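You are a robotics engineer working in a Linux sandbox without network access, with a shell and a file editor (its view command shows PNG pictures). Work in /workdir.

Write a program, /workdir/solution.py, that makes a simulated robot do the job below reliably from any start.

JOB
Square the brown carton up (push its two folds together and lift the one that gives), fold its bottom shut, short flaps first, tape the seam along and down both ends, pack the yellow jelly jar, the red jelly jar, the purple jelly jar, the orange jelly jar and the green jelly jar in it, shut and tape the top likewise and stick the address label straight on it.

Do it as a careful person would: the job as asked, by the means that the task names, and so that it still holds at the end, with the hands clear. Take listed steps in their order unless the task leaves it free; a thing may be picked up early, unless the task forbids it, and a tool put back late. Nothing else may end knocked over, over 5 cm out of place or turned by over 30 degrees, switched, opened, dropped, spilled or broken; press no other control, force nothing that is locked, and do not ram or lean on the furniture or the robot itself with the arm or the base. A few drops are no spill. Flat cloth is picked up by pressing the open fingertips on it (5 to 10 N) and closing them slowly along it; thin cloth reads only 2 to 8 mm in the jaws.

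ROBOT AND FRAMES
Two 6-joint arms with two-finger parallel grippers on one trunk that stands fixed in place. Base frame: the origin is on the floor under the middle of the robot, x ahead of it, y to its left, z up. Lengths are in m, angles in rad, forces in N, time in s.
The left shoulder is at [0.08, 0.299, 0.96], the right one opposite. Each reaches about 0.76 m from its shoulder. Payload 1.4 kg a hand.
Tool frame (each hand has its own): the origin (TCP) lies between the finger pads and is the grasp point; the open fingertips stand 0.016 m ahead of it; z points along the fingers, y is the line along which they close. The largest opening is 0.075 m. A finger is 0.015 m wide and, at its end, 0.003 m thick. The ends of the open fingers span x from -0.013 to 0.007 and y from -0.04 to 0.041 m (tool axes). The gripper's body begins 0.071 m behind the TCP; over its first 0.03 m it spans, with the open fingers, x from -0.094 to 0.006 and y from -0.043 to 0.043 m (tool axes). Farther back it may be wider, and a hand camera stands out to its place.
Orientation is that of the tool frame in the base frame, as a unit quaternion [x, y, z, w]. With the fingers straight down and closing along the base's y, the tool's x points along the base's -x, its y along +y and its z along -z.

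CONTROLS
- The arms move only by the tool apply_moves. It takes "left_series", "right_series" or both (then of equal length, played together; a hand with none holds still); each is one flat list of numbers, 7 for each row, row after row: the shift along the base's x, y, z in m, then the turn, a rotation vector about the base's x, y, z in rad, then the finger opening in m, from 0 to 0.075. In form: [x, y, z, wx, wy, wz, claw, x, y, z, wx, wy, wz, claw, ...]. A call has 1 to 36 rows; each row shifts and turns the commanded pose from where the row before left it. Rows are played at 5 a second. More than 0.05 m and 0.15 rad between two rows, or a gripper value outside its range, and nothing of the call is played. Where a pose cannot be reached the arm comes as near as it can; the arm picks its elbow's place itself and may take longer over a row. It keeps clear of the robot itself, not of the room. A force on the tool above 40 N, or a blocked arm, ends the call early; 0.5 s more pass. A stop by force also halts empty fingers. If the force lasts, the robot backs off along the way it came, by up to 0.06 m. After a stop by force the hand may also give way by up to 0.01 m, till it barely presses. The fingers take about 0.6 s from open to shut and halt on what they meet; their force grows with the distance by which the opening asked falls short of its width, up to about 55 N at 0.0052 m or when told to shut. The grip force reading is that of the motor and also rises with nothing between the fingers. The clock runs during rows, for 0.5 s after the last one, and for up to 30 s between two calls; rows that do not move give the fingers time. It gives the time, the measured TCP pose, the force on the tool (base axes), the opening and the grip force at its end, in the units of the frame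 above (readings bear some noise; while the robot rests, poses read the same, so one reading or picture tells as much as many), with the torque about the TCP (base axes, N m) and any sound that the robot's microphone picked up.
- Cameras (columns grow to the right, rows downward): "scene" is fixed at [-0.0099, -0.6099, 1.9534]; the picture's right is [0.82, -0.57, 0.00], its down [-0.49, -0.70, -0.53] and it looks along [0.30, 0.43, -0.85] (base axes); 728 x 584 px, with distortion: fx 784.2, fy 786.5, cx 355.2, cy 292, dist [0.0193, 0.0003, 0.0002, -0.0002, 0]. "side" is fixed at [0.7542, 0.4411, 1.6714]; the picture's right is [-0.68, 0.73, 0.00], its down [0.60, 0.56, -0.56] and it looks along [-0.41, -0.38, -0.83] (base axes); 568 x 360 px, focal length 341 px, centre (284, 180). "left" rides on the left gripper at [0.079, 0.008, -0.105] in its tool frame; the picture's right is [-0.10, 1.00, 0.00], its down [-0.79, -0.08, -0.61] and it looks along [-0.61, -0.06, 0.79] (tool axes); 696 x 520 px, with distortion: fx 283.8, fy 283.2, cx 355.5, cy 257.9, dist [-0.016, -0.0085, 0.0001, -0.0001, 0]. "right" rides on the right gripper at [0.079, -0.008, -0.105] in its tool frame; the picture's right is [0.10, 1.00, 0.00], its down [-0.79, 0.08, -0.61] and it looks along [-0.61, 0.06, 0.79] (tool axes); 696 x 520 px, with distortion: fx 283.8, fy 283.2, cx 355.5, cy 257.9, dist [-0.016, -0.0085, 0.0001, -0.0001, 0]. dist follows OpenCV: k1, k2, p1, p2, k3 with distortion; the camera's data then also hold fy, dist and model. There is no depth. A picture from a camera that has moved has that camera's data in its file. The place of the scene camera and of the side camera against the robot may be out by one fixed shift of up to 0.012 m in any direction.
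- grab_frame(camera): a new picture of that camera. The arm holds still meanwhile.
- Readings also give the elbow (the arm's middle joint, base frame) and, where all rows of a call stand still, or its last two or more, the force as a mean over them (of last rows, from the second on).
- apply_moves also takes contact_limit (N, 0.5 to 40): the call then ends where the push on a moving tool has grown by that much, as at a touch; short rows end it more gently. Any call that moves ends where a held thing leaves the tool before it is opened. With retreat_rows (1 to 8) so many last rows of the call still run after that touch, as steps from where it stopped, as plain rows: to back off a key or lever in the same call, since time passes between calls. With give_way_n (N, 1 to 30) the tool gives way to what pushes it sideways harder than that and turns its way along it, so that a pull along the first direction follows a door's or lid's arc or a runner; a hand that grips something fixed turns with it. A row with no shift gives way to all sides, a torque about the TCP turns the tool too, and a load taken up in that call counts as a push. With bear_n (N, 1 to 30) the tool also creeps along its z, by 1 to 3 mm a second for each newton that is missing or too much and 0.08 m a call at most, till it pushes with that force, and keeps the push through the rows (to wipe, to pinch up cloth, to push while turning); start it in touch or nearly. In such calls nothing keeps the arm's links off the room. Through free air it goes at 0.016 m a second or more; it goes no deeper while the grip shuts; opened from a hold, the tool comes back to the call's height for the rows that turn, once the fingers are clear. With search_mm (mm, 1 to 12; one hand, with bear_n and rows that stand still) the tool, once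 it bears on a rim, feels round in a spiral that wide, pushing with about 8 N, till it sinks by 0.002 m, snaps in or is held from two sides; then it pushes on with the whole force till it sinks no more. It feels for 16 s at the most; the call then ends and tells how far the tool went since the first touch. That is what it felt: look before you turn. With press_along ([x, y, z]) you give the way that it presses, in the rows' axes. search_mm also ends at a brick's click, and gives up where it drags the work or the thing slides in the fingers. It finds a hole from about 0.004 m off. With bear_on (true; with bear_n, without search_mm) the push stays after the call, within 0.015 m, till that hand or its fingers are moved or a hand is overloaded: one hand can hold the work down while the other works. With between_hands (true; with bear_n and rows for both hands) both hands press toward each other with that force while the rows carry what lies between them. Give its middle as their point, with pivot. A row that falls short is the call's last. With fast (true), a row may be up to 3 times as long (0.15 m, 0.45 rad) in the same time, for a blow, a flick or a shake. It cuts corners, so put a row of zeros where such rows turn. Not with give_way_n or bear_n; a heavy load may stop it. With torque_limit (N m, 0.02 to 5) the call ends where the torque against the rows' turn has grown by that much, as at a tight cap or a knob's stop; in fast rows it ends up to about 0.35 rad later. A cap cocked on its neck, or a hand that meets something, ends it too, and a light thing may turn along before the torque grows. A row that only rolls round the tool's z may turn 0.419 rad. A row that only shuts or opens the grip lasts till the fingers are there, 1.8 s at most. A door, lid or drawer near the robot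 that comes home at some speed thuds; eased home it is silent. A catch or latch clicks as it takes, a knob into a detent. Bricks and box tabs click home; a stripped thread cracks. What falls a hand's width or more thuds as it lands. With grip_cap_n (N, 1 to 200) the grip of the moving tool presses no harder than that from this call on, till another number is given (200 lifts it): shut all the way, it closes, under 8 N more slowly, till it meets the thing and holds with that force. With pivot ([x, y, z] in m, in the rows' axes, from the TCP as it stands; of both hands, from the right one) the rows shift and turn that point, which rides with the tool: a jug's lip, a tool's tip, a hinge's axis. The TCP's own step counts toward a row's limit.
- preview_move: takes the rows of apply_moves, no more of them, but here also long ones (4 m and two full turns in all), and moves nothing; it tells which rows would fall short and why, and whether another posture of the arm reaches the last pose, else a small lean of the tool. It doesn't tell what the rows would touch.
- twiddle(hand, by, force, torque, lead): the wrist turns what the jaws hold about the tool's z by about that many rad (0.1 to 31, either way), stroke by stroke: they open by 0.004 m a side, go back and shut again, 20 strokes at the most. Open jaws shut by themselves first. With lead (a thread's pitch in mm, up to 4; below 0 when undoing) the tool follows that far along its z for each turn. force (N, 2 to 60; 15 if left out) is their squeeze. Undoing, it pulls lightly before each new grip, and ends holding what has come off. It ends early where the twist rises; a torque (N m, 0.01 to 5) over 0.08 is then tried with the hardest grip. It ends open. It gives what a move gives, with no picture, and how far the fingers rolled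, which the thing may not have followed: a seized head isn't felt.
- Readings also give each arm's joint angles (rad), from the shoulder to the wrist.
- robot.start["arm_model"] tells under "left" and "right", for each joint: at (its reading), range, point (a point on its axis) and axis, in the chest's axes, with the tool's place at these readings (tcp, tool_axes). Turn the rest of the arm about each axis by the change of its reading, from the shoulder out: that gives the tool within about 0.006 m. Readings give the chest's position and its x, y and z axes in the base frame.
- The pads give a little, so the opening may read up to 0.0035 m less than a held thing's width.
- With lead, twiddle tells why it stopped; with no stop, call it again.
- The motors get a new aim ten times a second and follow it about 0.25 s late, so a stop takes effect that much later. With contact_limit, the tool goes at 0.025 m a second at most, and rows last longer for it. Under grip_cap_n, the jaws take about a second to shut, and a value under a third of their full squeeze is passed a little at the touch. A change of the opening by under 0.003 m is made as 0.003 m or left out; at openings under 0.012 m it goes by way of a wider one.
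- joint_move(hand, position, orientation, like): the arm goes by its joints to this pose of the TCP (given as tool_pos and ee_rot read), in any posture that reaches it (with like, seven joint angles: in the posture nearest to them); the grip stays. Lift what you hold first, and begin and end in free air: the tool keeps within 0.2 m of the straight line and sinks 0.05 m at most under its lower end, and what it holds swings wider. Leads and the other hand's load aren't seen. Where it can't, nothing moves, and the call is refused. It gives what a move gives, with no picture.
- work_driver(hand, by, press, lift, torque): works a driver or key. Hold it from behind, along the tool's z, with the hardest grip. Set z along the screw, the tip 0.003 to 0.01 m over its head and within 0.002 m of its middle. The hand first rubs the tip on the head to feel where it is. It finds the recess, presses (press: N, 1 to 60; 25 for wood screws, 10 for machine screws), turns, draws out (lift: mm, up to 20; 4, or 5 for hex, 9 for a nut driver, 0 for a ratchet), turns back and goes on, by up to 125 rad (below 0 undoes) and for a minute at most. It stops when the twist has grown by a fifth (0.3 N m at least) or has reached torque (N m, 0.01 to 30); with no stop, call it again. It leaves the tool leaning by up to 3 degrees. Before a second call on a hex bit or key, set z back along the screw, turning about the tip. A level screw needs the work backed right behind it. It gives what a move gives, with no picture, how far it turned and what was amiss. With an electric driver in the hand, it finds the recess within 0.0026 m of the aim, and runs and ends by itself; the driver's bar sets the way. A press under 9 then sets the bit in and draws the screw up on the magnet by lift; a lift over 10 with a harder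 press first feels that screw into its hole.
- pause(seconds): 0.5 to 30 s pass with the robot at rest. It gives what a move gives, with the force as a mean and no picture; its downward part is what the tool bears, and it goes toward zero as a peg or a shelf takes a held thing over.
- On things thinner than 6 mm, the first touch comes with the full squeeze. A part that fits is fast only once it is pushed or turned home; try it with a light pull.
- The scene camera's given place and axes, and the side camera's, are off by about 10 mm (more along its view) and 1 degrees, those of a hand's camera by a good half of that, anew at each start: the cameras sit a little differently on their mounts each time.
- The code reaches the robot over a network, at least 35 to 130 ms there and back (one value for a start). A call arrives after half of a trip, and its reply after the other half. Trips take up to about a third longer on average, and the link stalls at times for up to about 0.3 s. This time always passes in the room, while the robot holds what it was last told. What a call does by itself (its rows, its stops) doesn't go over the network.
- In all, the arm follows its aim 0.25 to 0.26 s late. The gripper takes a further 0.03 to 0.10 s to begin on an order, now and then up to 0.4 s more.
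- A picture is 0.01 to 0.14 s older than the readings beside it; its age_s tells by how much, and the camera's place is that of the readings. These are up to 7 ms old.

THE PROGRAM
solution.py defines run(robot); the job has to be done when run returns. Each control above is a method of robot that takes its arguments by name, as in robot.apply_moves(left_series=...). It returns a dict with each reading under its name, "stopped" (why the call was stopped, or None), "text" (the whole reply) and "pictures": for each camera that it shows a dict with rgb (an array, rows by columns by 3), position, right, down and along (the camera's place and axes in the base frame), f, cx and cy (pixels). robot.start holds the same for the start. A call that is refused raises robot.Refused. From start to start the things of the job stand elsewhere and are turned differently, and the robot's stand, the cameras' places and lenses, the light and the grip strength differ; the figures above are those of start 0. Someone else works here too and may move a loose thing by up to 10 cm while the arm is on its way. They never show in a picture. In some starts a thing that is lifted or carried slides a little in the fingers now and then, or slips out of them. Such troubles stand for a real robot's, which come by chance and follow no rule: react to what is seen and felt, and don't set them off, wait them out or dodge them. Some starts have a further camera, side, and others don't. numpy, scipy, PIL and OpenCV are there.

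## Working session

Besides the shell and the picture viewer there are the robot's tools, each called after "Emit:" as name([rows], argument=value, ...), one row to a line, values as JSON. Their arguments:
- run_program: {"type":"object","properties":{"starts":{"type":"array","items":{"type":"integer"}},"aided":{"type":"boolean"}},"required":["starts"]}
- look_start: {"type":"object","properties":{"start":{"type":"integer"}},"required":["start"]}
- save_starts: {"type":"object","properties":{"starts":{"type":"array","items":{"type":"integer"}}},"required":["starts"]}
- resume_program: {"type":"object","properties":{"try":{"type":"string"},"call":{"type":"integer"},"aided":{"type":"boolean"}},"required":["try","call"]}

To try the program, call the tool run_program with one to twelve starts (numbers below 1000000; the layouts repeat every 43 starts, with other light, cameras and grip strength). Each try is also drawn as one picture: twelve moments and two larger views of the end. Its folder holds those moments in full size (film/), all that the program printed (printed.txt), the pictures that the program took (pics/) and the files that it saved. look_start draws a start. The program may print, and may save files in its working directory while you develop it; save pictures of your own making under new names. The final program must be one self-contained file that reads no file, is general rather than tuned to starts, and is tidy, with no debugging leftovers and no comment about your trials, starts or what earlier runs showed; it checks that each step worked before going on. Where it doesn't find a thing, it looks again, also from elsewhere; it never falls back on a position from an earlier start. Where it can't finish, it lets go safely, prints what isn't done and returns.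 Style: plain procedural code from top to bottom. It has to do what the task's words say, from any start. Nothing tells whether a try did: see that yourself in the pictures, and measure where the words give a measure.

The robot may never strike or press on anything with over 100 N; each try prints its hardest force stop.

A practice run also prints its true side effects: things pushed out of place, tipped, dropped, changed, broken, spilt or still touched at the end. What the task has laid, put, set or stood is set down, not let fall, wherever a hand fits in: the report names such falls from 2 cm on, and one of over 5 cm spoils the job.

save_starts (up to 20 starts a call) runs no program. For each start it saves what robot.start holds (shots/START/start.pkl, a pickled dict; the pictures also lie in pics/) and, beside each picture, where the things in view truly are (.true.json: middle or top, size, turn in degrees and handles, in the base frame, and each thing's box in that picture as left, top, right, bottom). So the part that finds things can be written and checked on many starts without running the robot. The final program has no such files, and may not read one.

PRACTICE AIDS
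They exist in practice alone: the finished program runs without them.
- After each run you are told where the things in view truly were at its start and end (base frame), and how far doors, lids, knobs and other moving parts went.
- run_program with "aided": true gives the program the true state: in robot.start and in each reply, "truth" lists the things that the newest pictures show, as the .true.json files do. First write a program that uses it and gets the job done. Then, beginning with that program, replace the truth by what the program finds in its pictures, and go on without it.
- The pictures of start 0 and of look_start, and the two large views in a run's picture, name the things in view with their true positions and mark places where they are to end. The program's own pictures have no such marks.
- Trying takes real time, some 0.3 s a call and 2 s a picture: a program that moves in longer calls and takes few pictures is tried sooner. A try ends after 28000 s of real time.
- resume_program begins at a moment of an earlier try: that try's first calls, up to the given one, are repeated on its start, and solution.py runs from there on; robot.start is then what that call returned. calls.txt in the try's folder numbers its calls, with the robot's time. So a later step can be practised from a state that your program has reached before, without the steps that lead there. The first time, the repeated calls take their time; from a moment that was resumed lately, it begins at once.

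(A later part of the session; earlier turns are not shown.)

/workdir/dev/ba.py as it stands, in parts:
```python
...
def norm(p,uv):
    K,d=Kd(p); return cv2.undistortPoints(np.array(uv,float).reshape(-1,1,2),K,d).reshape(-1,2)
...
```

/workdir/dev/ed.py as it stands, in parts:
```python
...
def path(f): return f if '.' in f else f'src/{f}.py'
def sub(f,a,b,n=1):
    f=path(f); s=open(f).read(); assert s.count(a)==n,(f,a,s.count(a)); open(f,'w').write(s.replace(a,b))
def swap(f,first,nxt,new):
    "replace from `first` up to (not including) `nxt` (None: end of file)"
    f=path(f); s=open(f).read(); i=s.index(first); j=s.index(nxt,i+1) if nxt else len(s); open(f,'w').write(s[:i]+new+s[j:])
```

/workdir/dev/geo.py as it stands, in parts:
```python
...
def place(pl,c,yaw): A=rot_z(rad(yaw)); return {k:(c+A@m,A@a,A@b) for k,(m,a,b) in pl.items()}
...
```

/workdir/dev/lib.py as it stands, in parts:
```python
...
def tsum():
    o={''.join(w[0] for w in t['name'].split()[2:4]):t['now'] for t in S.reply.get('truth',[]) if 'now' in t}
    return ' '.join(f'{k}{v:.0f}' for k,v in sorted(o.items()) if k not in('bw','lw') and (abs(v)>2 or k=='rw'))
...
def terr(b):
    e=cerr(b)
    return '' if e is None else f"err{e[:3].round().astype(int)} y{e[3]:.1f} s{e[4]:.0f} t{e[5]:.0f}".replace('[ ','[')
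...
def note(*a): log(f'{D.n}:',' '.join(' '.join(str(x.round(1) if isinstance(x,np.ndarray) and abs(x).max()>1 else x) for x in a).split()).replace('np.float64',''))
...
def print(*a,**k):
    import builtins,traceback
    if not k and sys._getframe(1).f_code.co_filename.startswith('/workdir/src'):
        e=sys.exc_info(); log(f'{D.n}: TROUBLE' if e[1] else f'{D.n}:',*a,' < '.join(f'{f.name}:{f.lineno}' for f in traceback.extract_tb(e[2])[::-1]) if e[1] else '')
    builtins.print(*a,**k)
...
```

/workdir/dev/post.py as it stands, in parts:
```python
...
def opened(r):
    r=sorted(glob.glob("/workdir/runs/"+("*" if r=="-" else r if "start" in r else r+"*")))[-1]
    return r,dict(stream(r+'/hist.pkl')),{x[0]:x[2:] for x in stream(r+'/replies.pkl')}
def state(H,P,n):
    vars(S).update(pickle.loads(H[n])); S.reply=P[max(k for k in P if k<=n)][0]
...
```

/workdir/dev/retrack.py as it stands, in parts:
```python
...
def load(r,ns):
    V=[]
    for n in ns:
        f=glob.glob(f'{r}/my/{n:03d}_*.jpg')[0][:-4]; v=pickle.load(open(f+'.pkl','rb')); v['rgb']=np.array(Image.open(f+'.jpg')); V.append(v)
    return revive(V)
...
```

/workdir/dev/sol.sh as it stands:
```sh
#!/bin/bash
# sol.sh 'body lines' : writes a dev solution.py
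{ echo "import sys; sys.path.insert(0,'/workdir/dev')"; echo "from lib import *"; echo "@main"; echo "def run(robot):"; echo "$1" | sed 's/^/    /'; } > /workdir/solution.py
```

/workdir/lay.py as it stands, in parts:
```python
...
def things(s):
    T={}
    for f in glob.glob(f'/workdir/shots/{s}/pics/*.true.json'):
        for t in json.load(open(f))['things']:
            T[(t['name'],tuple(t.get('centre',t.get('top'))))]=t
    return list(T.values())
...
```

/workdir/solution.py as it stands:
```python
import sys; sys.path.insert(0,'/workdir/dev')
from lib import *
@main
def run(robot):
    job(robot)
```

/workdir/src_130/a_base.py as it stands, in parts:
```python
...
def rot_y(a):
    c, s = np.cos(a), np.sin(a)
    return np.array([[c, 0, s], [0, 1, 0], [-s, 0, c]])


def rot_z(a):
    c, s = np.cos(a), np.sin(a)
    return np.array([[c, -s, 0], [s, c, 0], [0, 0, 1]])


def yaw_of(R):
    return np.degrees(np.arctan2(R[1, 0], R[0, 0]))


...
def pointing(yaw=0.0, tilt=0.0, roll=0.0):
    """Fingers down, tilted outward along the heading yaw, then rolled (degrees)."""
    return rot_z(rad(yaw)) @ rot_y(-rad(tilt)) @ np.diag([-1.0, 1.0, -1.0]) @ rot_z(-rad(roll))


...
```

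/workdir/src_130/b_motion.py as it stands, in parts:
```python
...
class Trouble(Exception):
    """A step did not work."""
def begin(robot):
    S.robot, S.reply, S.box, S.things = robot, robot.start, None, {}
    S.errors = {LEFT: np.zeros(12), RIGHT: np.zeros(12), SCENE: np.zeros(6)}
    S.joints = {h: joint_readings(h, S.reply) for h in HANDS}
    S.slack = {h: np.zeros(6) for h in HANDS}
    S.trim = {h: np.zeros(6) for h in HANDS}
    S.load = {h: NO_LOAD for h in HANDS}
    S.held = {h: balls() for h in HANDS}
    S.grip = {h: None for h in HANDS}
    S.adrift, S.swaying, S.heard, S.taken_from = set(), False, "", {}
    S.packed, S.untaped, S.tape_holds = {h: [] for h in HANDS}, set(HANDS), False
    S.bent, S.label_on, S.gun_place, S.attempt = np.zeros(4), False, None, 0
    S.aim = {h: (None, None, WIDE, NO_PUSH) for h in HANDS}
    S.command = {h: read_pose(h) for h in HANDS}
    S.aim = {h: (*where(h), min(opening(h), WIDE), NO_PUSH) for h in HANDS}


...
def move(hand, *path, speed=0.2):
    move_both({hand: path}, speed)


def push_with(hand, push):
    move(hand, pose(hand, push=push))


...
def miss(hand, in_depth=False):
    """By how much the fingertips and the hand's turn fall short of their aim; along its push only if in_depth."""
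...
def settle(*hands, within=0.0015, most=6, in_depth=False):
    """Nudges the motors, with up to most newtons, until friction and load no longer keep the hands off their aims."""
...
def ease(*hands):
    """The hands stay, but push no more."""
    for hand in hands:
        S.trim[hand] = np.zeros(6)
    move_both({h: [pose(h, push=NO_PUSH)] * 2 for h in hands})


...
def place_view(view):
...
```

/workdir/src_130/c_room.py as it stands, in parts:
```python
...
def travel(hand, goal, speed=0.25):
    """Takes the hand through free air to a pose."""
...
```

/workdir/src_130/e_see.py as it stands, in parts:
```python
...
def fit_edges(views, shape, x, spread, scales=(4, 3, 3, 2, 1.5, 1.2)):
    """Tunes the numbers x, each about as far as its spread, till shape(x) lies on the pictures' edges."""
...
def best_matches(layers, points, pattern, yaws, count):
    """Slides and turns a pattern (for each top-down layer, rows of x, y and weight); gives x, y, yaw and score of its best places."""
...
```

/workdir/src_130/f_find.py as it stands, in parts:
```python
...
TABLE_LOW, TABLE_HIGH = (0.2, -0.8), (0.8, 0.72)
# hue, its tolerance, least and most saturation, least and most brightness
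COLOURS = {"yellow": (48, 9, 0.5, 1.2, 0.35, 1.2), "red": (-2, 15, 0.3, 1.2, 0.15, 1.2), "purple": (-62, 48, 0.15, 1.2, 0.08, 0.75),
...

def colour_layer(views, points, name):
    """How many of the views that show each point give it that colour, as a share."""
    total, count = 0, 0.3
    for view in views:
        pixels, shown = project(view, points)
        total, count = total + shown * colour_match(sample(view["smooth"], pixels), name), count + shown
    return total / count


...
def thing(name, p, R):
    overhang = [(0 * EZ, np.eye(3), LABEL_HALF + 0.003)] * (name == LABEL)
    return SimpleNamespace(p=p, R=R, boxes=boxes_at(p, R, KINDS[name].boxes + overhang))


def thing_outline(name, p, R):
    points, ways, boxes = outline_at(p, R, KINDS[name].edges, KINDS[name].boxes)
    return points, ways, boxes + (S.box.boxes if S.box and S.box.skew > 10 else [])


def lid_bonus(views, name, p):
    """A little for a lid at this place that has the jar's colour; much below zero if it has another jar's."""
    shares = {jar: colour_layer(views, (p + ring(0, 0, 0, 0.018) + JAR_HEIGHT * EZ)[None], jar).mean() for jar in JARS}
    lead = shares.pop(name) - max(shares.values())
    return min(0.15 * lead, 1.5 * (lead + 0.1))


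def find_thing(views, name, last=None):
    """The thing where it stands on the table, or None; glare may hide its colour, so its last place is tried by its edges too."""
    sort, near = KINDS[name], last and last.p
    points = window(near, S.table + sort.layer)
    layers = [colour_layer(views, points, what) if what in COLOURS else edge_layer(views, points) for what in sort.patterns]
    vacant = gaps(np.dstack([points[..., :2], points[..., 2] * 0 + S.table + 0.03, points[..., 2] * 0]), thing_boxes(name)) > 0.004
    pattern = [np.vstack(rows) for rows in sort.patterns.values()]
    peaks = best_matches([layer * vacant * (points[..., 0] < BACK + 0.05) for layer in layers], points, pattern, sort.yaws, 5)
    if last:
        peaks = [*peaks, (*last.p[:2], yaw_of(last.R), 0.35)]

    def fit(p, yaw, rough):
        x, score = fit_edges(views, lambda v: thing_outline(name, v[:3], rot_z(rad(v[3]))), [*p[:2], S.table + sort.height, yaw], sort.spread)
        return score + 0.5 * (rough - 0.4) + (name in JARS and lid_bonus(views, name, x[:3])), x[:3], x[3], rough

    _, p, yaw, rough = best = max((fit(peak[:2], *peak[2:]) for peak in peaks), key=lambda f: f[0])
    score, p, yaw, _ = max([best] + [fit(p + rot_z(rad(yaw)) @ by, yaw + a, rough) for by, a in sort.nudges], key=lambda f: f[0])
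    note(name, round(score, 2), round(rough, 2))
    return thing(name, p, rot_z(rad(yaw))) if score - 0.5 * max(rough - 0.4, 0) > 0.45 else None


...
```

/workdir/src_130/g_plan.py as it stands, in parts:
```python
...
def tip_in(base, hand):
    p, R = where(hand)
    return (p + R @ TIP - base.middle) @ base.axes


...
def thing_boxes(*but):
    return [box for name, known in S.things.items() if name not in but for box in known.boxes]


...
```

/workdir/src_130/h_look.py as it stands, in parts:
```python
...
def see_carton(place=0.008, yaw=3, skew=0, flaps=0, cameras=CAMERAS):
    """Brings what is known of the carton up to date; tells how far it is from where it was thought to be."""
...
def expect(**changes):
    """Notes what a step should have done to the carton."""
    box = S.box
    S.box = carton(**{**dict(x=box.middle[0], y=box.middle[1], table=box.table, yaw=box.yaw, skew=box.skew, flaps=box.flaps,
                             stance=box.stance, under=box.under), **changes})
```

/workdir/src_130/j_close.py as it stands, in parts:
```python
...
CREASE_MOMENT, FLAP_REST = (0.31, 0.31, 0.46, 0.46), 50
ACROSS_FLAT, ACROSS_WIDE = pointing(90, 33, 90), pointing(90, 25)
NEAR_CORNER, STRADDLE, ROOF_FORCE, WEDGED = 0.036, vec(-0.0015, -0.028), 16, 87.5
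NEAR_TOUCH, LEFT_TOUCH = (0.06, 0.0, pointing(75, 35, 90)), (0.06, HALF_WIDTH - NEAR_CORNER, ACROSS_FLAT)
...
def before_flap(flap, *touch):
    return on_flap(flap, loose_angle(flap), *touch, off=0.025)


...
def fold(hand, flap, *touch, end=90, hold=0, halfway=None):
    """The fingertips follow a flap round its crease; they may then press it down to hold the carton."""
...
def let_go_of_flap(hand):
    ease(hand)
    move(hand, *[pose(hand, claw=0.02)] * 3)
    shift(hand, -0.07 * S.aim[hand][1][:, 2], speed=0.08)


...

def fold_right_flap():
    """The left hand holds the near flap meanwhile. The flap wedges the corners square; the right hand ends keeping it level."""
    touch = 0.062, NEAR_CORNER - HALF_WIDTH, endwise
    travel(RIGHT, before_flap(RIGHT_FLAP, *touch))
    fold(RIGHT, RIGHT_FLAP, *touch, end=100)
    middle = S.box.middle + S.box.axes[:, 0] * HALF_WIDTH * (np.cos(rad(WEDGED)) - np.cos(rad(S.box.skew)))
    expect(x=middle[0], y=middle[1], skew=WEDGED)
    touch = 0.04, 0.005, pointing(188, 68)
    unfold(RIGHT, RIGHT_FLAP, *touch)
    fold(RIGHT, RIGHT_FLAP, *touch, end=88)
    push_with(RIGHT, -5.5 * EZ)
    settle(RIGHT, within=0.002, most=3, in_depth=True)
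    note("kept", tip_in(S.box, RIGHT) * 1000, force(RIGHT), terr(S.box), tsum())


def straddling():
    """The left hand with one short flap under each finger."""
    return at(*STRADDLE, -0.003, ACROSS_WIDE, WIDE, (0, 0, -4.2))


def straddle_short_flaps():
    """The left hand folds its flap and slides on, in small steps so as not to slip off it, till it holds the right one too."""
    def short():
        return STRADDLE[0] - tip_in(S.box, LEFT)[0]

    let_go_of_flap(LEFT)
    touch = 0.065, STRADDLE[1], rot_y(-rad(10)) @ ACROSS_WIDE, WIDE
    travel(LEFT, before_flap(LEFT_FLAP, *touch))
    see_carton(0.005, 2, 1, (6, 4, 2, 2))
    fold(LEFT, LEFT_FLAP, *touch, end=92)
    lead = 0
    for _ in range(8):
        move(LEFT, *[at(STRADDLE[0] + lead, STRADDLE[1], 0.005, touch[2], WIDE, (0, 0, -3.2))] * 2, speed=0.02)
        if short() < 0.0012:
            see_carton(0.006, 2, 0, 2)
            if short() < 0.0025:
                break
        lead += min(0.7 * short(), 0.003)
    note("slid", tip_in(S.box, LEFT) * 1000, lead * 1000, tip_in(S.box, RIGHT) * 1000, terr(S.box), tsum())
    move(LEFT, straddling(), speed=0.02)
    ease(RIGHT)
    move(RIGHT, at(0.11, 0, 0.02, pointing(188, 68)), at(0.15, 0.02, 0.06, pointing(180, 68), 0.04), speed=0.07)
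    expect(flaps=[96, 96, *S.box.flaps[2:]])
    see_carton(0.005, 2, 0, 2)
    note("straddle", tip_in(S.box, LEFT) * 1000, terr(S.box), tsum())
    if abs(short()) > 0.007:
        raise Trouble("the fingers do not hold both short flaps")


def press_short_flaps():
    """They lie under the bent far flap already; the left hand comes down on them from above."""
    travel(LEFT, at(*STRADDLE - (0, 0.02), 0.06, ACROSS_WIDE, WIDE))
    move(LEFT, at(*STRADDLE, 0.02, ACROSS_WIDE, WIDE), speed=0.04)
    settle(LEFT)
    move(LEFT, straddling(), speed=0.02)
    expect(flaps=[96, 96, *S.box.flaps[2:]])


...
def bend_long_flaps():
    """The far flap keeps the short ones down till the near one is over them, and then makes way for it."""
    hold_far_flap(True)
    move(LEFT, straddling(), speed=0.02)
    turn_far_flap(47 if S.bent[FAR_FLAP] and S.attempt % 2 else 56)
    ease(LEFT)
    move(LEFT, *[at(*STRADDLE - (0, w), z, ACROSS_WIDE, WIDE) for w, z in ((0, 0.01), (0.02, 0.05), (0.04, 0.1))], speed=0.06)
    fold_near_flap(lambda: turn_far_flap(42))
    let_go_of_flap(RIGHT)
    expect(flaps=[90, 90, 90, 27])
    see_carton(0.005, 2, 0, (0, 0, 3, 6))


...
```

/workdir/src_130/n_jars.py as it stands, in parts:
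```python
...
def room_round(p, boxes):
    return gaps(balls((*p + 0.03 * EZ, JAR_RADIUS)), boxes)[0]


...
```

View /workdir/v/m.png

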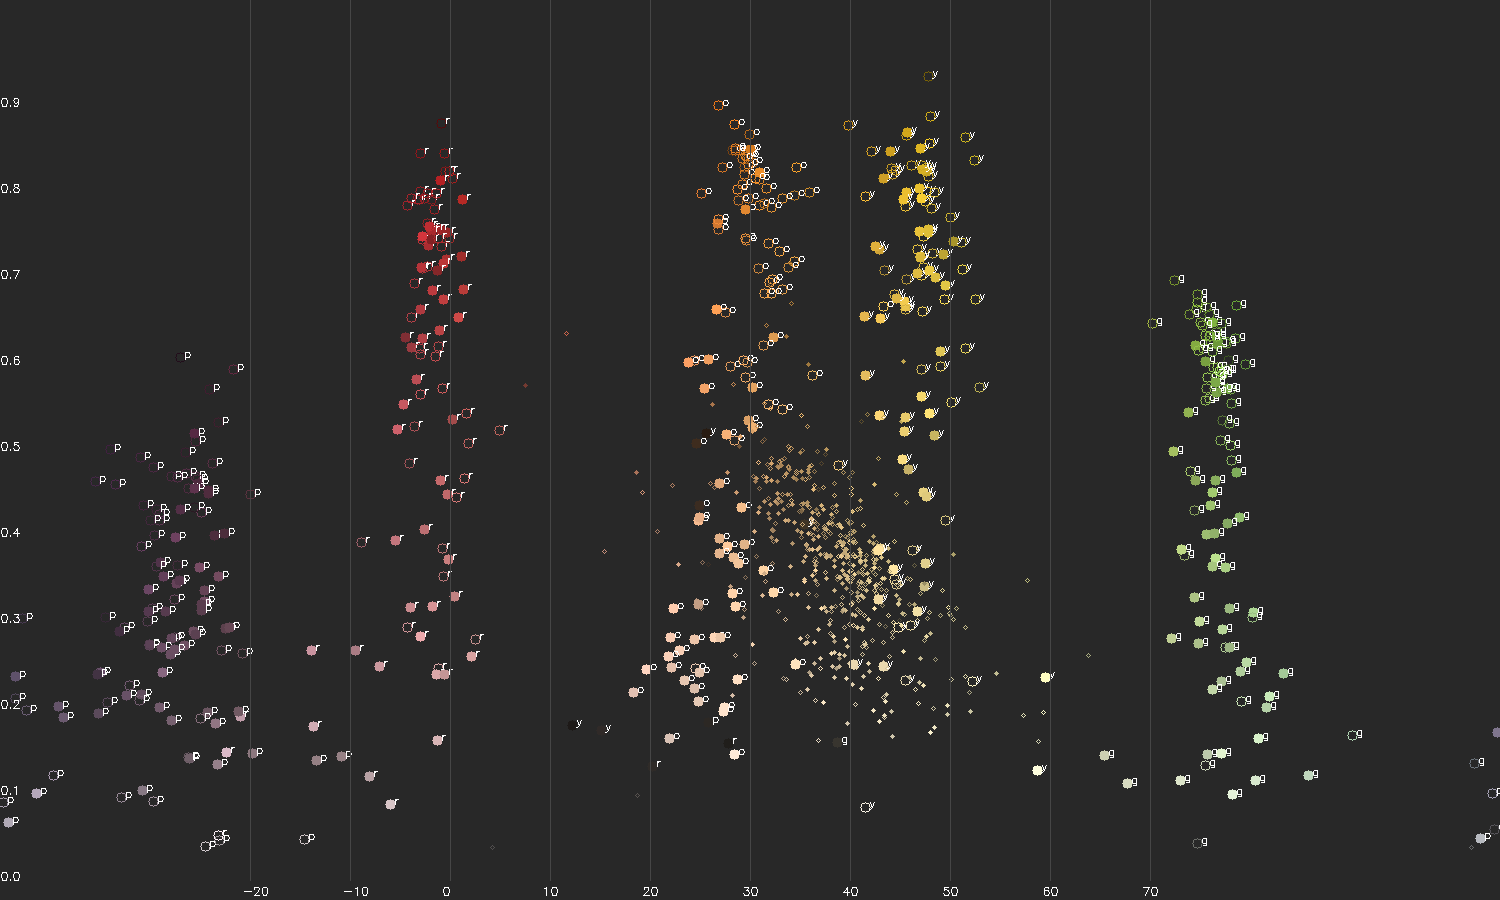

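```bash
cd /workdir; nproc; cat > dev/jars.py <<'E'
"jars.py [runs]: the survey's jar search, offline"
import sys; sys.path.insert(0,'/workdir/dev')
from retrack import *
from multiprocessing import Pool
def one(r):
    r,H,P=opened(r); n=min(k for k in H if k>=40); state(H,P,n); things=dict(S.things)
    if 'orange' not in things: state(H,P,min(k for k in H if k>=116)); things=dict(S.things); things['orange']=thing('orange',vec(0.397,-0.393,S.table),np.eye(3))
    V=[place_view(v) for v in load(r,[k for j in range(9) for k in (3+4*j,4+4*j)])]
    out=[]; lib.note=lambda *a:out.append(f'{a[0][0]}{a[1]:.2f}/{a[2]:.2f}')
    S.things={k:things[k] for k in (GUN,LABEL)}
    for name in ("green", "purple", "red", "yellow", "orange"):
        f=find_thing(V,name)
        out[-1]+=' MISS' if not f else f' {np.linalg.norm((f.p-things[name].p)[:2])*1000:.0f}mm'
        if f: S.things[name]=f
    # absent jar: how high do false finds score?
    for name in ('yellow','orange','purple'):
        S.things={**things,'x':things[name]}; del S.things[name]; f=find_thing(V,name); out[-1]='['+out[-1]+('FALSE' if f else '')+']'
    return os.path.basename(r)+' '+' | '.join(out)
if __name__=='__main__':
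    rs=sys.argv[1:] or list({r.split('_')[-1]:os.path.basename(r) for r in sorted(glob.glob('/workdir/runs/1*_start*')) if os.path.exists(r+'/my/036_right.jpg')}.values())
    for l in Pool(4).imap(one,rs): print(l,flush=True)
E
time python3 dev/jars.py
```

```text
2
130_start53 g1.16/1.00 0mm | p1.08/0.94 0mm | r0.96/0.78 0mm | y1.02/0.79 0mm | o0.77/0.44 0mm | [y0.80/0.31FALSE] | [o0.37/0.49] | [p0.78/0.34FALSE]
130_start56 g1.15/1.01 0mm | p1.08/1.01 0mm | r1.09/0.86 0mm | y1.22/1.07 0mm | o1.19/1.03 0mm | [y0.85/0.32FALSE] | [o0.56/0.38FALSE] | [p0.72/0.32FALSE]
130_start61 g1.21/1.04 0mm | p1.26/1.18 0mm | r1.13/0.92 0mm | y1.22/1.06 0mm | o1.13/0.92 0mm | [y0.44/0.54] | [o0.43/0.52] | [p0.44/0.54]
129_start65 g1.07/0.98 1mm | p1.02/0.97 0mm | r1.13/0.86 0mm | y1.23/1.08 0mm | o0.91/0.71 0mm | [y0.31/0.48] | [o0.48/0.51] | [p0.31/0.48]
129_start68 g1.16/0.97 0mm | p1.04/0.85 0mm | r1.19/1.03 0mm | y1.13/0.91 0mm | o1.10/0.81 0mm | [y0.42/0.49] | [o0.43/0.47] | [p0.74/0.31FALSE]
129_start69 g1.04/0.91 0mm | p1.16/1.03 0mm | r1.13/1.01 0mm | y1.03/0.79 0mm | o1.05/0.84 0mm | [y0.42/0.50] | [o0.45/0.46] | [p0.42/0.50]
129_start70 g1.08/0.88 0mm | p1.01/0.87 0mm | r1.12/0.94 0mm | y1.02/0.78 0mm | o1.15/0.95 0mm | [y0.39/0.49] | [o0.44/0.58] | [p0.39/0.49]
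129_start71 g1.08/0.93 0mm | p1.05/1.00 0mm | r1.16/0.95 0mm | y0.75/0.42 0mm | o1.02/0.81 0mm | [y0.33/0.48] | [o0.36/0.44] | [p0.70/0.33FALSE]
129_start73 g1.06/0.85 0mm | p1.00/0.78 0mm | r1.19/1.02 0mm | y1.21/1.01 1mm | o0.97/0.76 0mm | [y0.36/0.50] | [o0.75/0.34FALSE] | [p0.36/0.50]
130_start74 g1.11/0.98 0mm | p1.19/1.08 0mm | r1.06/0.89 0mm | y1.26/1.10 0mm | o1.16/1.00 0mm | [y0.35/0.50] | [o0.83/0.34FALSE] | [p0.35/0.50]
130_start75 g1.16/0.98 0mm | p1.11/0.95 0mm | r1.13/0.97 0mm | y1.08/0.86 0mm | o1.10/0.83 0mm | [y0.80/0.29FALSE] | [o0.39/0.43] | [p0.79/0.31FALSE]
130_start76 g1.07/0.87 0mm | p1.17/1.08 0mm | r1.08/0.81 0mm | y0.94/0.63 0mm | o1.04/0.81 0mm | [y0.40/0.50] | [o0.81/0.37FALSE] | [p0.40/0.50]
130_start79 g1.08/0.89 0mm | p0.97/0.89 0mm | r1.17/1.03 0mm | y1.16/1.03 0mm | o0.98/0.75 1mm | [y0.80/0.33FALSE] | [o0.49/0.48FALSE] | [p0.67/0.32FALSE]
130_start80 g1.00/0.74 0mm | p0.98/0.85 0mm | r1.12/0.92 0mm | y1.02/0.78 0mm | o0.90/0.58 0mm | [y0.80/0.34FALSE] | [o0.50/0.55] | [p0.39/0.50]
130_start82 g1.10/0.91 0mm | p1.08/0.93 0mm | r1.18/0.99 0mm | y1.07/0.85 0mm | o1.18/1.00 0mm | [y0.42/0.51] | [o0.86/0.37FALSE] | [p0.42/0.51]
130_start83 g1.13/0.91 0mm | p1.10/0.94 0mm | r1.21/1.02 0mm | y0.98/0.71 0mm | o0.41/0.42 MISS | [y0.80/0.33FALSE] | [o0.41/0.42] | [p0.78/0.31FALSE]
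130_start84 g1.15/1.00 0mm | p1.06/0.82 0mm | r1.23/1.06 0mm | y1.01/0.66 0mm | o1.06/0.86 0mm | [y0.84/0.33FALSE] | [o0.39/0.41] | [p0.39/0.51]
130_start85 g1.08/0.98 0mm | p1.14/1.01 0mm | r1.19/1.04 0mm | y0.85/0.60 0mm | o1.09/0.90 0mm | [y0.42/0.50] | [o0.76/0.34FALSE] | [p0.78/0.31FALSE]
real	1m58.069s
user	3m42.381s
sys	0m9.139s
```

```bash
cd /workdir; cat dev/ed.py; python3 - <<'E'
import sys; sys.path.insert(0,'dev')
from ed import *
swap('f_find','# hue, its tolerance','def colour_layer','''# Rows of hue, its tolerance, least and most saturation, least and most brightness; glare makes a lid pale.
COLOURS = {"yellow": [(48, 9, 0.5, 1.2, 0.35, 1.2)], "red": [(-2, 15, 0.3, 1.2, 0.15, 1.2), (-2, 8, 0.15, 1.2, 0.6, 1.2)],
           "purple": [(-62, 48, 0.15, 1.2, 0.08, 0.75)], "orange": [(27, 9, 0.53, 1.2, 0.4, 1.2), (23, 8, 0.15, 1.2, 0.75, 1.2)],
           "green": [(95, 30, 0.2, 1.2, 0.15, 1.2)], "brown": [(37, 20, 0.14, 0.65, 0.3, 1.2)],
           "white": [(0, 400, -1, 0.17, 0.55, 1.2)], "dark": [(0, 400, -1, 1.2, -1, 0.42)]}


def colour_match(rgb, name):
    h, s, v = cv2.split(cv2.cvtColor(rgb / 255, cv2.COLOR_RGB2HSV))
    margins = [[(tolerance - abs((h - hue + 180) % 360 - 180)) / 4, (s - pale) / 0.1, (vivid - s) / 0.1, (v - dim) / 0.1, (bright - v) / 0.1]
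               for hue, tolerance, pale, vivid, dim, bright in COLOURS[name]]
    return np.clip(0.5 + np.min(margins, axis=1).max(0), 0, 1)


''')
swap('f_find','    peaks = best_matches([layer * vacant','    score, p, yaw, _ =','''    peaks = best_matches([layer * vacant * (points[..., 0] < BACK + 0.05) for layer in layers], points, pattern, sort.yaws, 30)

    def fit(p, yaw, rough):
        x, score = fit_edges(views, lambda v: thing_outline(name, v[:3], rot_z(rad(v[3]))), [*p[:2], S.table + sort.height, yaw], sort.spread)
        return score + 0.5 * (rough - 0.4) + (name in JARS and lid_bonus(views, name, x[:3])), x[:3], x[3], rough

    fits = [fit(peak[:2], *peak[2:]) for peak in peaks[:5]] + ([fit(last.p, yaw_of(last.R), 0.35)] if last else [])
    if not last and max(f[0] for f in fits) < 0.7:
        fits += [fit(peak[:2], *peak[2:]) for peak in peaks[5:]]
    _, p, yaw, rough = best = max(fits, key=lambda f: f[0])
''')
E
sed -i "s/    for name in ('yellow','orange','purple'):/    for name in ():/" dev/jars.py; time python3 dev/jars.py
```

```text
import os; os.chdir('/workdir')
def path(f): return f if '.' in f else f'src/{f}.py'
def sub(f,a,b,n=1):
    f=path(f); s=open(f).read(); assert s.count(a)==n,(f,a,s.count(a)); open(f,'w').write(s.replace(a,b))
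def swap(f,first,nxt,new):
    "replace from `first` up to (not including) `nxt` (None: end of file)"
    f=path(f); s=open(f).read(); i=s.index(first); j=s.index(nxt,i+1) if nxt else len(s); open(f,'w').write(s[:i]+new+s[j:])
130_start53 g1.16/1.00 0mm | p1.08/0.94 0mm | r0.96/0.78 0mm | y1.02/0.79 0mm | o0.90/0.64 0mm
130_start56 g1.15/1.01 0mm | p1.08/1.01 0mm | r1.17/0.97 0mm | y1.22/1.07 0mm | o1.20/1.03 0mm
130_start61 g1.21/1.04 0mm | p1.26/1.18 0mm | r1.15/0.95 0mm | y1.22/1.06 0mm | o1.18/0.99 0mm
129_start65 g1.07/0.98 1mm | p1.02/0.97 0mm | r1.17/0.92 0mm | y1.23/1.08 0mm | o1.13/1.02 0mm
129_start68 g1.16/0.97 0mm | p1.04/0.85 0mm | r1.19/1.03 0mm | y1.13/0.91 0mm | o1.14/0.87 0mm
129_start69 g1.04/0.91 0mm | p1.16/1.03 0mm | r1.13/1.01 0mm | y1.03/0.79 0mm | o1.07/0.87 0mm
129_start70 g1.08/0.88 0mm | p1.01/0.87 0mm | r1.12/0.94 0mm | y1.02/0.78 0mm | o1.20/1.03 0mm
129_start71 g1.08/0.93 0mm | p1.05/1.00 0mm | r1.16/0.95 0mm | y0.75/0.42 0mm | o1.01/0.79 0mm
129_start73 g1.06/0.85 0mm | p1.00/0.78 0mm | r1.19/1.02 0mm | y1.21/1.01 1mm | o1.13/0.98 0mm
130_start74 g1.11/0.98 0mm | p1.19/1.08 0mm | r1.08/0.91 0mm | y1.26/1.10 0mm | o1.16/1.00 0mm
130_start75 g1.16/0.98 0mm | p1.11/0.95 0mm | r1.13/0.97 0mm | y1.08/0.86 0mm | o1.17/0.93 0mm
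130_start76 g1.07/0.87 0mm | p1.17/1.08 0mm | r1.09/0.82 0mm | y0.94/0.63 0mm | o1.15/0.98 0mm
130_start79 g1.08/0.89 0mm | p0.97/0.89 0mm | r1.17/1.03 0mm | y1.16/1.03 0mm | o1.03/0.82 1mm
130_start80 g1.00/0.74 0mm | p0.98/0.85 0mm | r1.12/0.92 0mm | y1.02/0.78 0mm | o1.08/0.83 0mm
130_start82 g1.10/0.91 0mm | p1.08/0.93 0mm | r1.18/0.99 0mm | y1.07/0.85 0mm | o1.18/1.00 0mm
130_start83 g1.13/0.91 0mm | p1.10/0.94 0mm | r1.21/1.02 0mm | y0.98/0.71 0mm | o0.85/0.52 15mm
130_start84 g1.15/1.00 0mm | p1.06/0.82 0mm | r1.23/1.06 0mm | y1.01/0.66 0mm | o1.15/0.98 0mm
130_start85 g1.08/0.98 0mm | p1.14/1.01 0mm | r1.19/1.04 0mm | y0.85/0.60 0mm | o1.11/0.93 0mm
real	1m15.121s
user	2m19.717s
sys	0m7.385s
```

```bash
cd /workdir; sed 's/^def one(r):/COLOURS["yellow"]=COLOURS["orange"]=[(180,1,0.99,1.2,0.99,1.2)]\ndef one(r):/' dev/jars.py > /tmp/j2.py; time python3 /tmp/j2.py 130_start83 129_start71 130_start85 130_start53 130_start76 130_start84 130_start80 129_start65
```

```text
130_start83 g1.13/0.91 0mm | p1.10/0.94 0mm | r1.21/1.02 0mm | y0.71/0.31 0mm | o0.69/0.28 692mm
129_start71 g1.08/0.93 0mm | p1.05/1.00 0mm | r1.16/0.95 0mm | y0.63/0.26 589mm | o0.60/0.24 2mm
130_start85 g1.08/0.98 0mm | p1.14/1.01 0mm | r1.19/1.04 0mm | y0.70/0.37 631mm | o0.65/0.28 2mm
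130_start53 g1.16/1.00 0mm | p1.08/0.94 0mm | r0.96/0.78 0mm | y0.69/0.31 0mm | o0.68/0.27 750mm
130_start76 g1.07/0.87 0mm | p1.17/1.08 0mm | r1.09/0.82 0mm | y0.73/0.34 0mm | o0.70/0.28 659mm
130_start84 g1.15/1.00 0mm | p1.06/0.82 0mm | r1.23/1.06 0mm | y0.71/0.37 768mm | o0.73/0.28 767mm
130_start80 g1.00/0.74 0mm | p0.98/0.85 0mm | r1.12/0.92 0mm | y0.67/0.28 0mm | o0.66/0.27 967mm
129_start65 g1.07/0.98 1mm | p1.02/0.97 0mm | r1.17/0.92 0mm | y0.73/0.37 0mm | o0.69/0.29 742mm
real	0m39.731s
user	1m14.081s
sys	0m3.628s
```

```bash
cd /workdir; python3 - <<'E'
import sys; sys.path.insert(0,'dev')
from ed import *
sub('f_find','''much below zero if it has another jar's."""
''','''much below zero if it has another jar's colour or place."""
    if room_round(p, thing_boxes(name)) < -0.02:
        return -1
''')
swap('j_close','def straddling():','def press_short_flaps','''def straddling():
    """The left hand with one short flap under each finger."""
    return at(*S.straddle, -0.003, ACROSS_WIDE, WIDE, (0, 0, -4.2))


def short_of_straddle():
    return S.straddle[0] - tip_in(S.box, LEFT)[0]


def slide_to_straddle():
    """The left hand slides along its flap, in small steps so as not to slip off it, and then sets its other finger down."""
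    lead = 0
    for _ in range(8):
        move(LEFT, *[at(*S.straddle + (lead, 0), 0.005, ONE_FINGER_DOWN, WIDE, (0, 0, -3.2))] * 2, speed=0.02)
        if short_of_straddle() < 0.0012:
            see_carton(0.006, 2, 0, 2)
            if short_of_straddle() < 0.0025:
                break
        lead += min(0.7 * short_of_straddle(), 0.003)
    note("slid", tip_in(S.box, LEFT) * 1000, lead * 1000, tip_in(S.box, RIGHT) * 1000, terr(S.box), tsum())
    move(LEFT, straddling(), speed=0.02)


def right_flap_is_held():
    """If it is not, it lifts the right hand as soon as that stops pushing."""
    ease(RIGHT)
    note("eased", miss(RIGHT)[2] * 1000, tsum())
    return miss(RIGHT)[2] > -0.004


def straddle_short_flaps():
    """The left hand folds its flap and slides on till it holds the right one too."""
    S.straddle = STRADDLE - (0.003 * (S.attempt % 2), 0)
    let_go_of_flap(LEFT)
    touch = 0.065, STRADDLE[1], ONE_FINGER_DOWN, WIDE
    travel(LEFT, before_flap(LEFT_FLAP, *touch))
    see_carton(0.005, 2, 1, (6, 4, 2, 2))
    fold(LEFT, LEFT_FLAP, *touch, end=92)
    slide_to_straddle()
    while not right_flap_is_held() and S.straddle[0] < 0.007:
        keep_right_flap_down()
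        S.straddle = S.straddle + (0.003, 0)
        slide_to_straddle()
    move(RIGHT, at(0.11, 0, 0.02, pointing(188, 68)), at(0.15, 0.02, 0.06, pointing(180, 68), 0.04), speed=0.07)
    expect(flaps=[96, 96, *S.box.flaps[2:]])
    see_carton(0.005, 2, 0, 2)
    note("straddle", tip_in(S.box, LEFT) * 1000, terr(S.box), tsum())
    if abs(short_of_straddle()) > 0.007:
        raise Trouble("the fingers do not hold both short flaps")


''')
sub('j_close','''    push_with(RIGHT, -5.5 * EZ)
    settle(RIGHT, within=0.002, most=3, in_depth=True)
    note("kept"''','''    keep_right_flap_down()
    note("kept"''')
sub('j_close','def fold_right_flap():','''def keep_right_flap_down():
    push_with(RIGHT, -5.5 * EZ)
    settle(RIGHT, within=0.002, most=3, in_depth=True)


def fold_right_flap():''')
sub('j_close','ACROSS_FLAT, ACROSS_WIDE = pointing(90, 33, 90), pointing(90, 25)\n','ACROSS_FLAT, ACROSS_WIDE, ONE_FINGER_DOWN = pointing(90, 33, 90), pointing(90, 25), rot_y(-rad(10)) @ pointing(90, 25)\n')
sub('j_close','at(*STRADDLE - (0, 0.02), 0.06','at(*S.straddle - (0, 0.02), 0.06')
sub('j_close','move(LEFT, at(*STRADDLE, 0.02','move(LEFT, at(*S.straddle, 0.02')
sub('j_close','at(*STRADDLE - (0, w), z','at(*S.straddle - (0, w), z')
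sub('b_motion','S.bent, S.label_on, S.gun_place, S.attempt = np.zeros(4), False, None, 0','S.bent, S.straddle, S.label_on, S.gun_place, S.attempt = np.zeros(4), STRADDLE, False, None, 0')
E
python3 /tmp/j2.py 130_start83 129_start71 130_start53 130_start80; grep -n "^[0-9]*: \(fold 0\|kept\)" runs/130_start56/log.txt | head -8 | cut -c1-150; sed -n '640,650p' runs/130_start56/calls.txt | cut -c1-100
```

```text
130_start83 g1.13/0.91 0mm | p1.10/0.94 0mm | r1.21/1.02 0mm | y0.71/0.31 0mm | o0.19/0.29 MISS
129_start71 g1.08/0.93 0mm | p1.05/1.00 0mm | r1.16/0.95 0mm | y0.63/0.26 589mm | o0.24/0.29 MISS
130_start53 g1.16/1.00 0mm | p1.08/0.94 0mm | r0.96/0.78 0mm | y0.69/0.31 0mm | o0.64/0.28 0mm
130_start80 g1.00/0.74 0mm | p0.98/0.85 0mm | r1.12/0.92 0mm | y0.67/0.28 0mm | o0.64/0.22 0mm
24:119: fold 0 [-55.2 37.8 -6.3] lb96 rw87
29:155: kept [71.3 4.1 1.8] [-0.7 0.9 6.6] err[7 5 2] y-0.4 s0 t90 bb-5 fb-9 lb48 rb95 rw87
31:168: fold 0 [-12. -29.5 6.1] bb-5 lb92 rb107 rw87
150:604: fold 0 [-51. 29.9 -16.5] fb90 lb90 lt104
155:640: kept [71. 4.5 1.2] [-0.3 -0.6 3.8] err[5 1 3] y0.9 s-4 t90 bt-10 fb90 lt52 rb90 rt95 rw88
157:653: fold 0 [-11.9 -34.2 3.2] bb90 lt94 rb90 rt94 rw88
167:702: fold 0 [-51.6 23.7 -19.1] fb90 lb90 lt108 rt56
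172:738: kept [70.8 4.2 1. ] [-0.7 0.1 2.6] err[4 1 3] y0.5 s-5 t90 bb90 bt-8 lt84 rb90 rt96 rw87
640 959.9 s apply_moves
641 960.9 s apply_moves
642 962.3 s apply_moves
643 963.9 s apply_moves
644 970.1 s apply_moves
645 971.2 s pause
646 971.3 s grab_frame
647 971.4 s grab_frame
648 971.4 s grab_frame
649 973.5 s apply_moves
650 974.5 s apply_moves
```

```bash
cd /workdir; grep STEP runs/130_start56/log.txt; cat > /tmp/body.txt <<'E'
E
dev/sol.sh "init(robot,'130_start56',644)
D.quiet=True
touch = 0.065, STRADDLE[1], ONE_FINGER_DOWN, WIDE
see_carton(0.005, 2, 1, (6, 4, 2, 2))
fold(LEFT, LEFT_FLAP, *touch, end=92)
slide_to_straddle()
while not right_flap_is_held() and S.straddle[0] < 0.007:
    keep_right_flap_down()
    S.straddle = S.straddle + (0.003, 0)
    slide_to_straddle()
move(RIGHT, at(0.11, 0, 0.02, pointing(188, 68)), at(0.15, 0.02, 0.06, pointing(180, 68), 0.04), speed=0.07)
expect(flaps=[96, 96, *S.box.flaps[2:]])
see_carton(0.005, 2, 0, 2)
note('straddle', tip_in(S.box, LEFT) * 1000, terr(S.box), tsum())
bend_long_flaps()
note('done',tsum())"
```

```text
0: STEP 0 finding the things 0 0
40: STEP 1 squaring the carton up 67 196
106: STEP 2 shutting and taping the bottom 173 293
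374: STEP 3 turning the carton over 565 856
411: STEP 4 packing the yellow jar 632 931
447: STEP 5 packing the red jar 681 980
474: STEP 6 packing the purple jar 720 1025
505: STEP 7 packing the orange jar 768 1075
532: STEP 8 packing the green jar 808 1120
590: STEP 9 shutting and taping the top 891 1204
```

Emit:
resume_program(try="130_start56", call=644, aided=true)

```text
start 56: the program ran to its end; ended at 1048 s after 74 calls; force stops 0; side effects: pc carton back top is still touched; picture: runs/132_start56/film.png
truly, at the start (base frame, m): brown carton middle [0.495, -0.015, 0.742], turned -90.0 degrees; jelly jar middle [0.442, 0.396, 0.772], turned 54.0 degrees; brown carton inside top [0.45, -0.015, 0.818], turned -90.0 degrees; jelly jar middle [0.482, 0.197, 0.772], turned 25.0 degrees; jelly jar middle [0.594, 0.333, 0.772], turned 154.0 degrees; jelly jar middle [0.408, -0.604, 0.772], turned -163.0 degrees; jelly jar middle [0.573, -0.525, 0.772], turned 169.0 degrees; address label middle [0.59, 0.205, 0.815], turned -90.0 degrees; red tape gun middle [0.539, -0.403, 0.769], turned 5.0 degrees; brown carton right bottom flap middle [0.41, -0.2, 0.744], turned to -0.0 degrees (shut 90.0, open 0.0); gift tag box middle [0.62, 0.435, 0.755], turned -82.0 degrees; brown carton back bottom flap middle [0.406, -0.165, 0.751], turned to 0.0 degrees (shut 90.0, open 0.0)
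truly, at the end (base frame, m): brown carton middle [0.5, -0.022, 0.792], turned -119.0 degrees; jelly jar middle [0.458, 0.091, 0.78], turned -138.0 degrees; brown carton inside top [0.434, 0.015, 0.748], turned -119.0 degrees; jelly jar middle [0.385, -0.04, 0.78], turned 179.0 degrees; jelly jar middle [0.419, 0.021, 0.776], turned -68.0 degrees; jelly jar middle [0.452, -0.043, 0.779], turned -43.0 degrees; jelly jar middle [0.491, 0.026, 0.779], turned -151.0 degrees; address label middle [0.59, 0.205, 0.815], turned -90.0 degrees; brown carton back top flap middle [0.397, 0.03, 0.843], turned to 90.3 degrees (shut 90.0, open 0.0); brown carton back wall middle [0.364, 0.049, 0.792], turned to 91.9 degrees (shut 90.0, open 0.0); brown carton left top flap middle [0.47, 0.077, 0.839], turned to 90.0 degrees (shut 90.0, open 0.0); brown carton right top flap middle [0.395, -0.05, 0.839], turned to 90.0 degrees (shut 90.0, open 0.0); brown carton front top flap middle [0.483, -0.013, 0.876], turned to 31.7 degrees (shut 90.0, open 0.0); brown carton back bottom flap middle [0.397, 0.03, 0.742], turned to 90.0 degrees (shut 90.0, open 0.0); brown carton right wall middle [0.377, -0.084, 0.792], turned to 88.1 degrees (shut 90.0, open 0.0); brown carton left wall middle [0.487, 0.111, 0.792], turned to 88.1 degrees (shut 90.0, open 0.0)
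truly, parts that move: brown carton right bottom flap turns from 90 (shut) to 0 (open) degrees: -0 at the start, -1.6 to 111.4 on the way, 89.7 at the end; brown carton back bottom flap turns from 90 (shut) to 0 (open) degrees: 0 at the start, -12.1 to 90.3 on the way, 90 at the end; brown carton back wall turns from 90 (shut) to 0 (open) degrees: 178 at the start, 71.7 to 178 on the way, 91.9 at the end; brown carton back top flap turns from 90 (shut) to 0 (open) degrees: 0 at the start, -9.6 to 90.3 on the way, 90.3 at the end; brown carton left bottom flap turns from 90 (shut) to 0 (open) degrees: 0 at the start, 0 to 96.2 on the way, 89.7 at the end; brown carton front bottom flap turns from 90 (shut) to 0 (open) degrees: 0 at the start, -9 to 90.3 on the way, 90 at the end; brown carton left wall turns from 90 (shut) to 0 (open) degrees: 2 at the start, 2 to 108.3 on the way, 88.1 at the end; brown carton left top flap turns from 90 (shut) to 0 (open) degrees: 0 at the start, -1.3 to 104.5 on the way, 90 at the end
```

```bash
cd /workdir; cut -c1-170 runs/131*/log.txt
```

```text
cut: 'runs/131*/log.txt': No such file or directory
```

```bash
cd /workdir; grep -v " see " runs/132*/log.txt | cut -c1-170
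```

```text
653: fold 0 [-12.2 -33.6 3.3] bb90 lt94 rb90 rt94 rw88
662: slid [ -1.9 -35.4 2. ] 11.455417682841949 [72.7 2.5 1.7] err[2 4 3] y-0.5 s-0 t90 bb90 lt94 rb90 rt94 rw88
664: eased -8.165190245035449 bb90 lt94 rb90 rt78 rw88
681: slid [ 1.6 -35.2 -1. ] 11.929388737410443 [74.4 1.7 1.3] err[2 4 3] y-0.2 s-0 t90 bb90 lt96 rb90 rt95 rw88
683: eased -0.4497959566799868 bb90 bt-2 lt94 rb90 rt94 rw88
688: straddle [ 1.7 -35. -4.5] err[1 4 3] y-0.2 s-0 t90 bb90 bt-2 lt94 rt94 rw88
694: far [ 0.627 -0.235 0. ] 2.5
695: far [ 0.987 -0.166 0. ] 2.5
696: far [ 1.4 -0.4 0. ] 2.5
703: far [-0.386 -0.783 -0.076] 2.9
711: fold 2 [ 4.3 -39.2 -0.7] bb90 bt90 ft43 lt90 rt90 rw88
718: done bb90 bt90 ft32 lt90 rt90 rw88
end 718 1047
```

```bash
cd /workdir; rm -rf runs/132* runs/129_*/my; dev/sol.sh "job(robot)"; python3 dev/dry.py 2>&1 | tail -3 | cut -c1-200; rm -rf src_129; cp -r src src_133
```

```text
end 0 889
travel.l[r0.04 ] travel.r[r0.04 ] together.l[r0.11 ] together.r[r0.04 R-0 ] stand_up.r[r0.10 ] fold.r[r0.04 ] close.l[O-17 B-15] let_go_of_flap.r[r0.11 ] let_go_of_flap.l[r0.10 ] close.r[r0.12 O-17 B-
```

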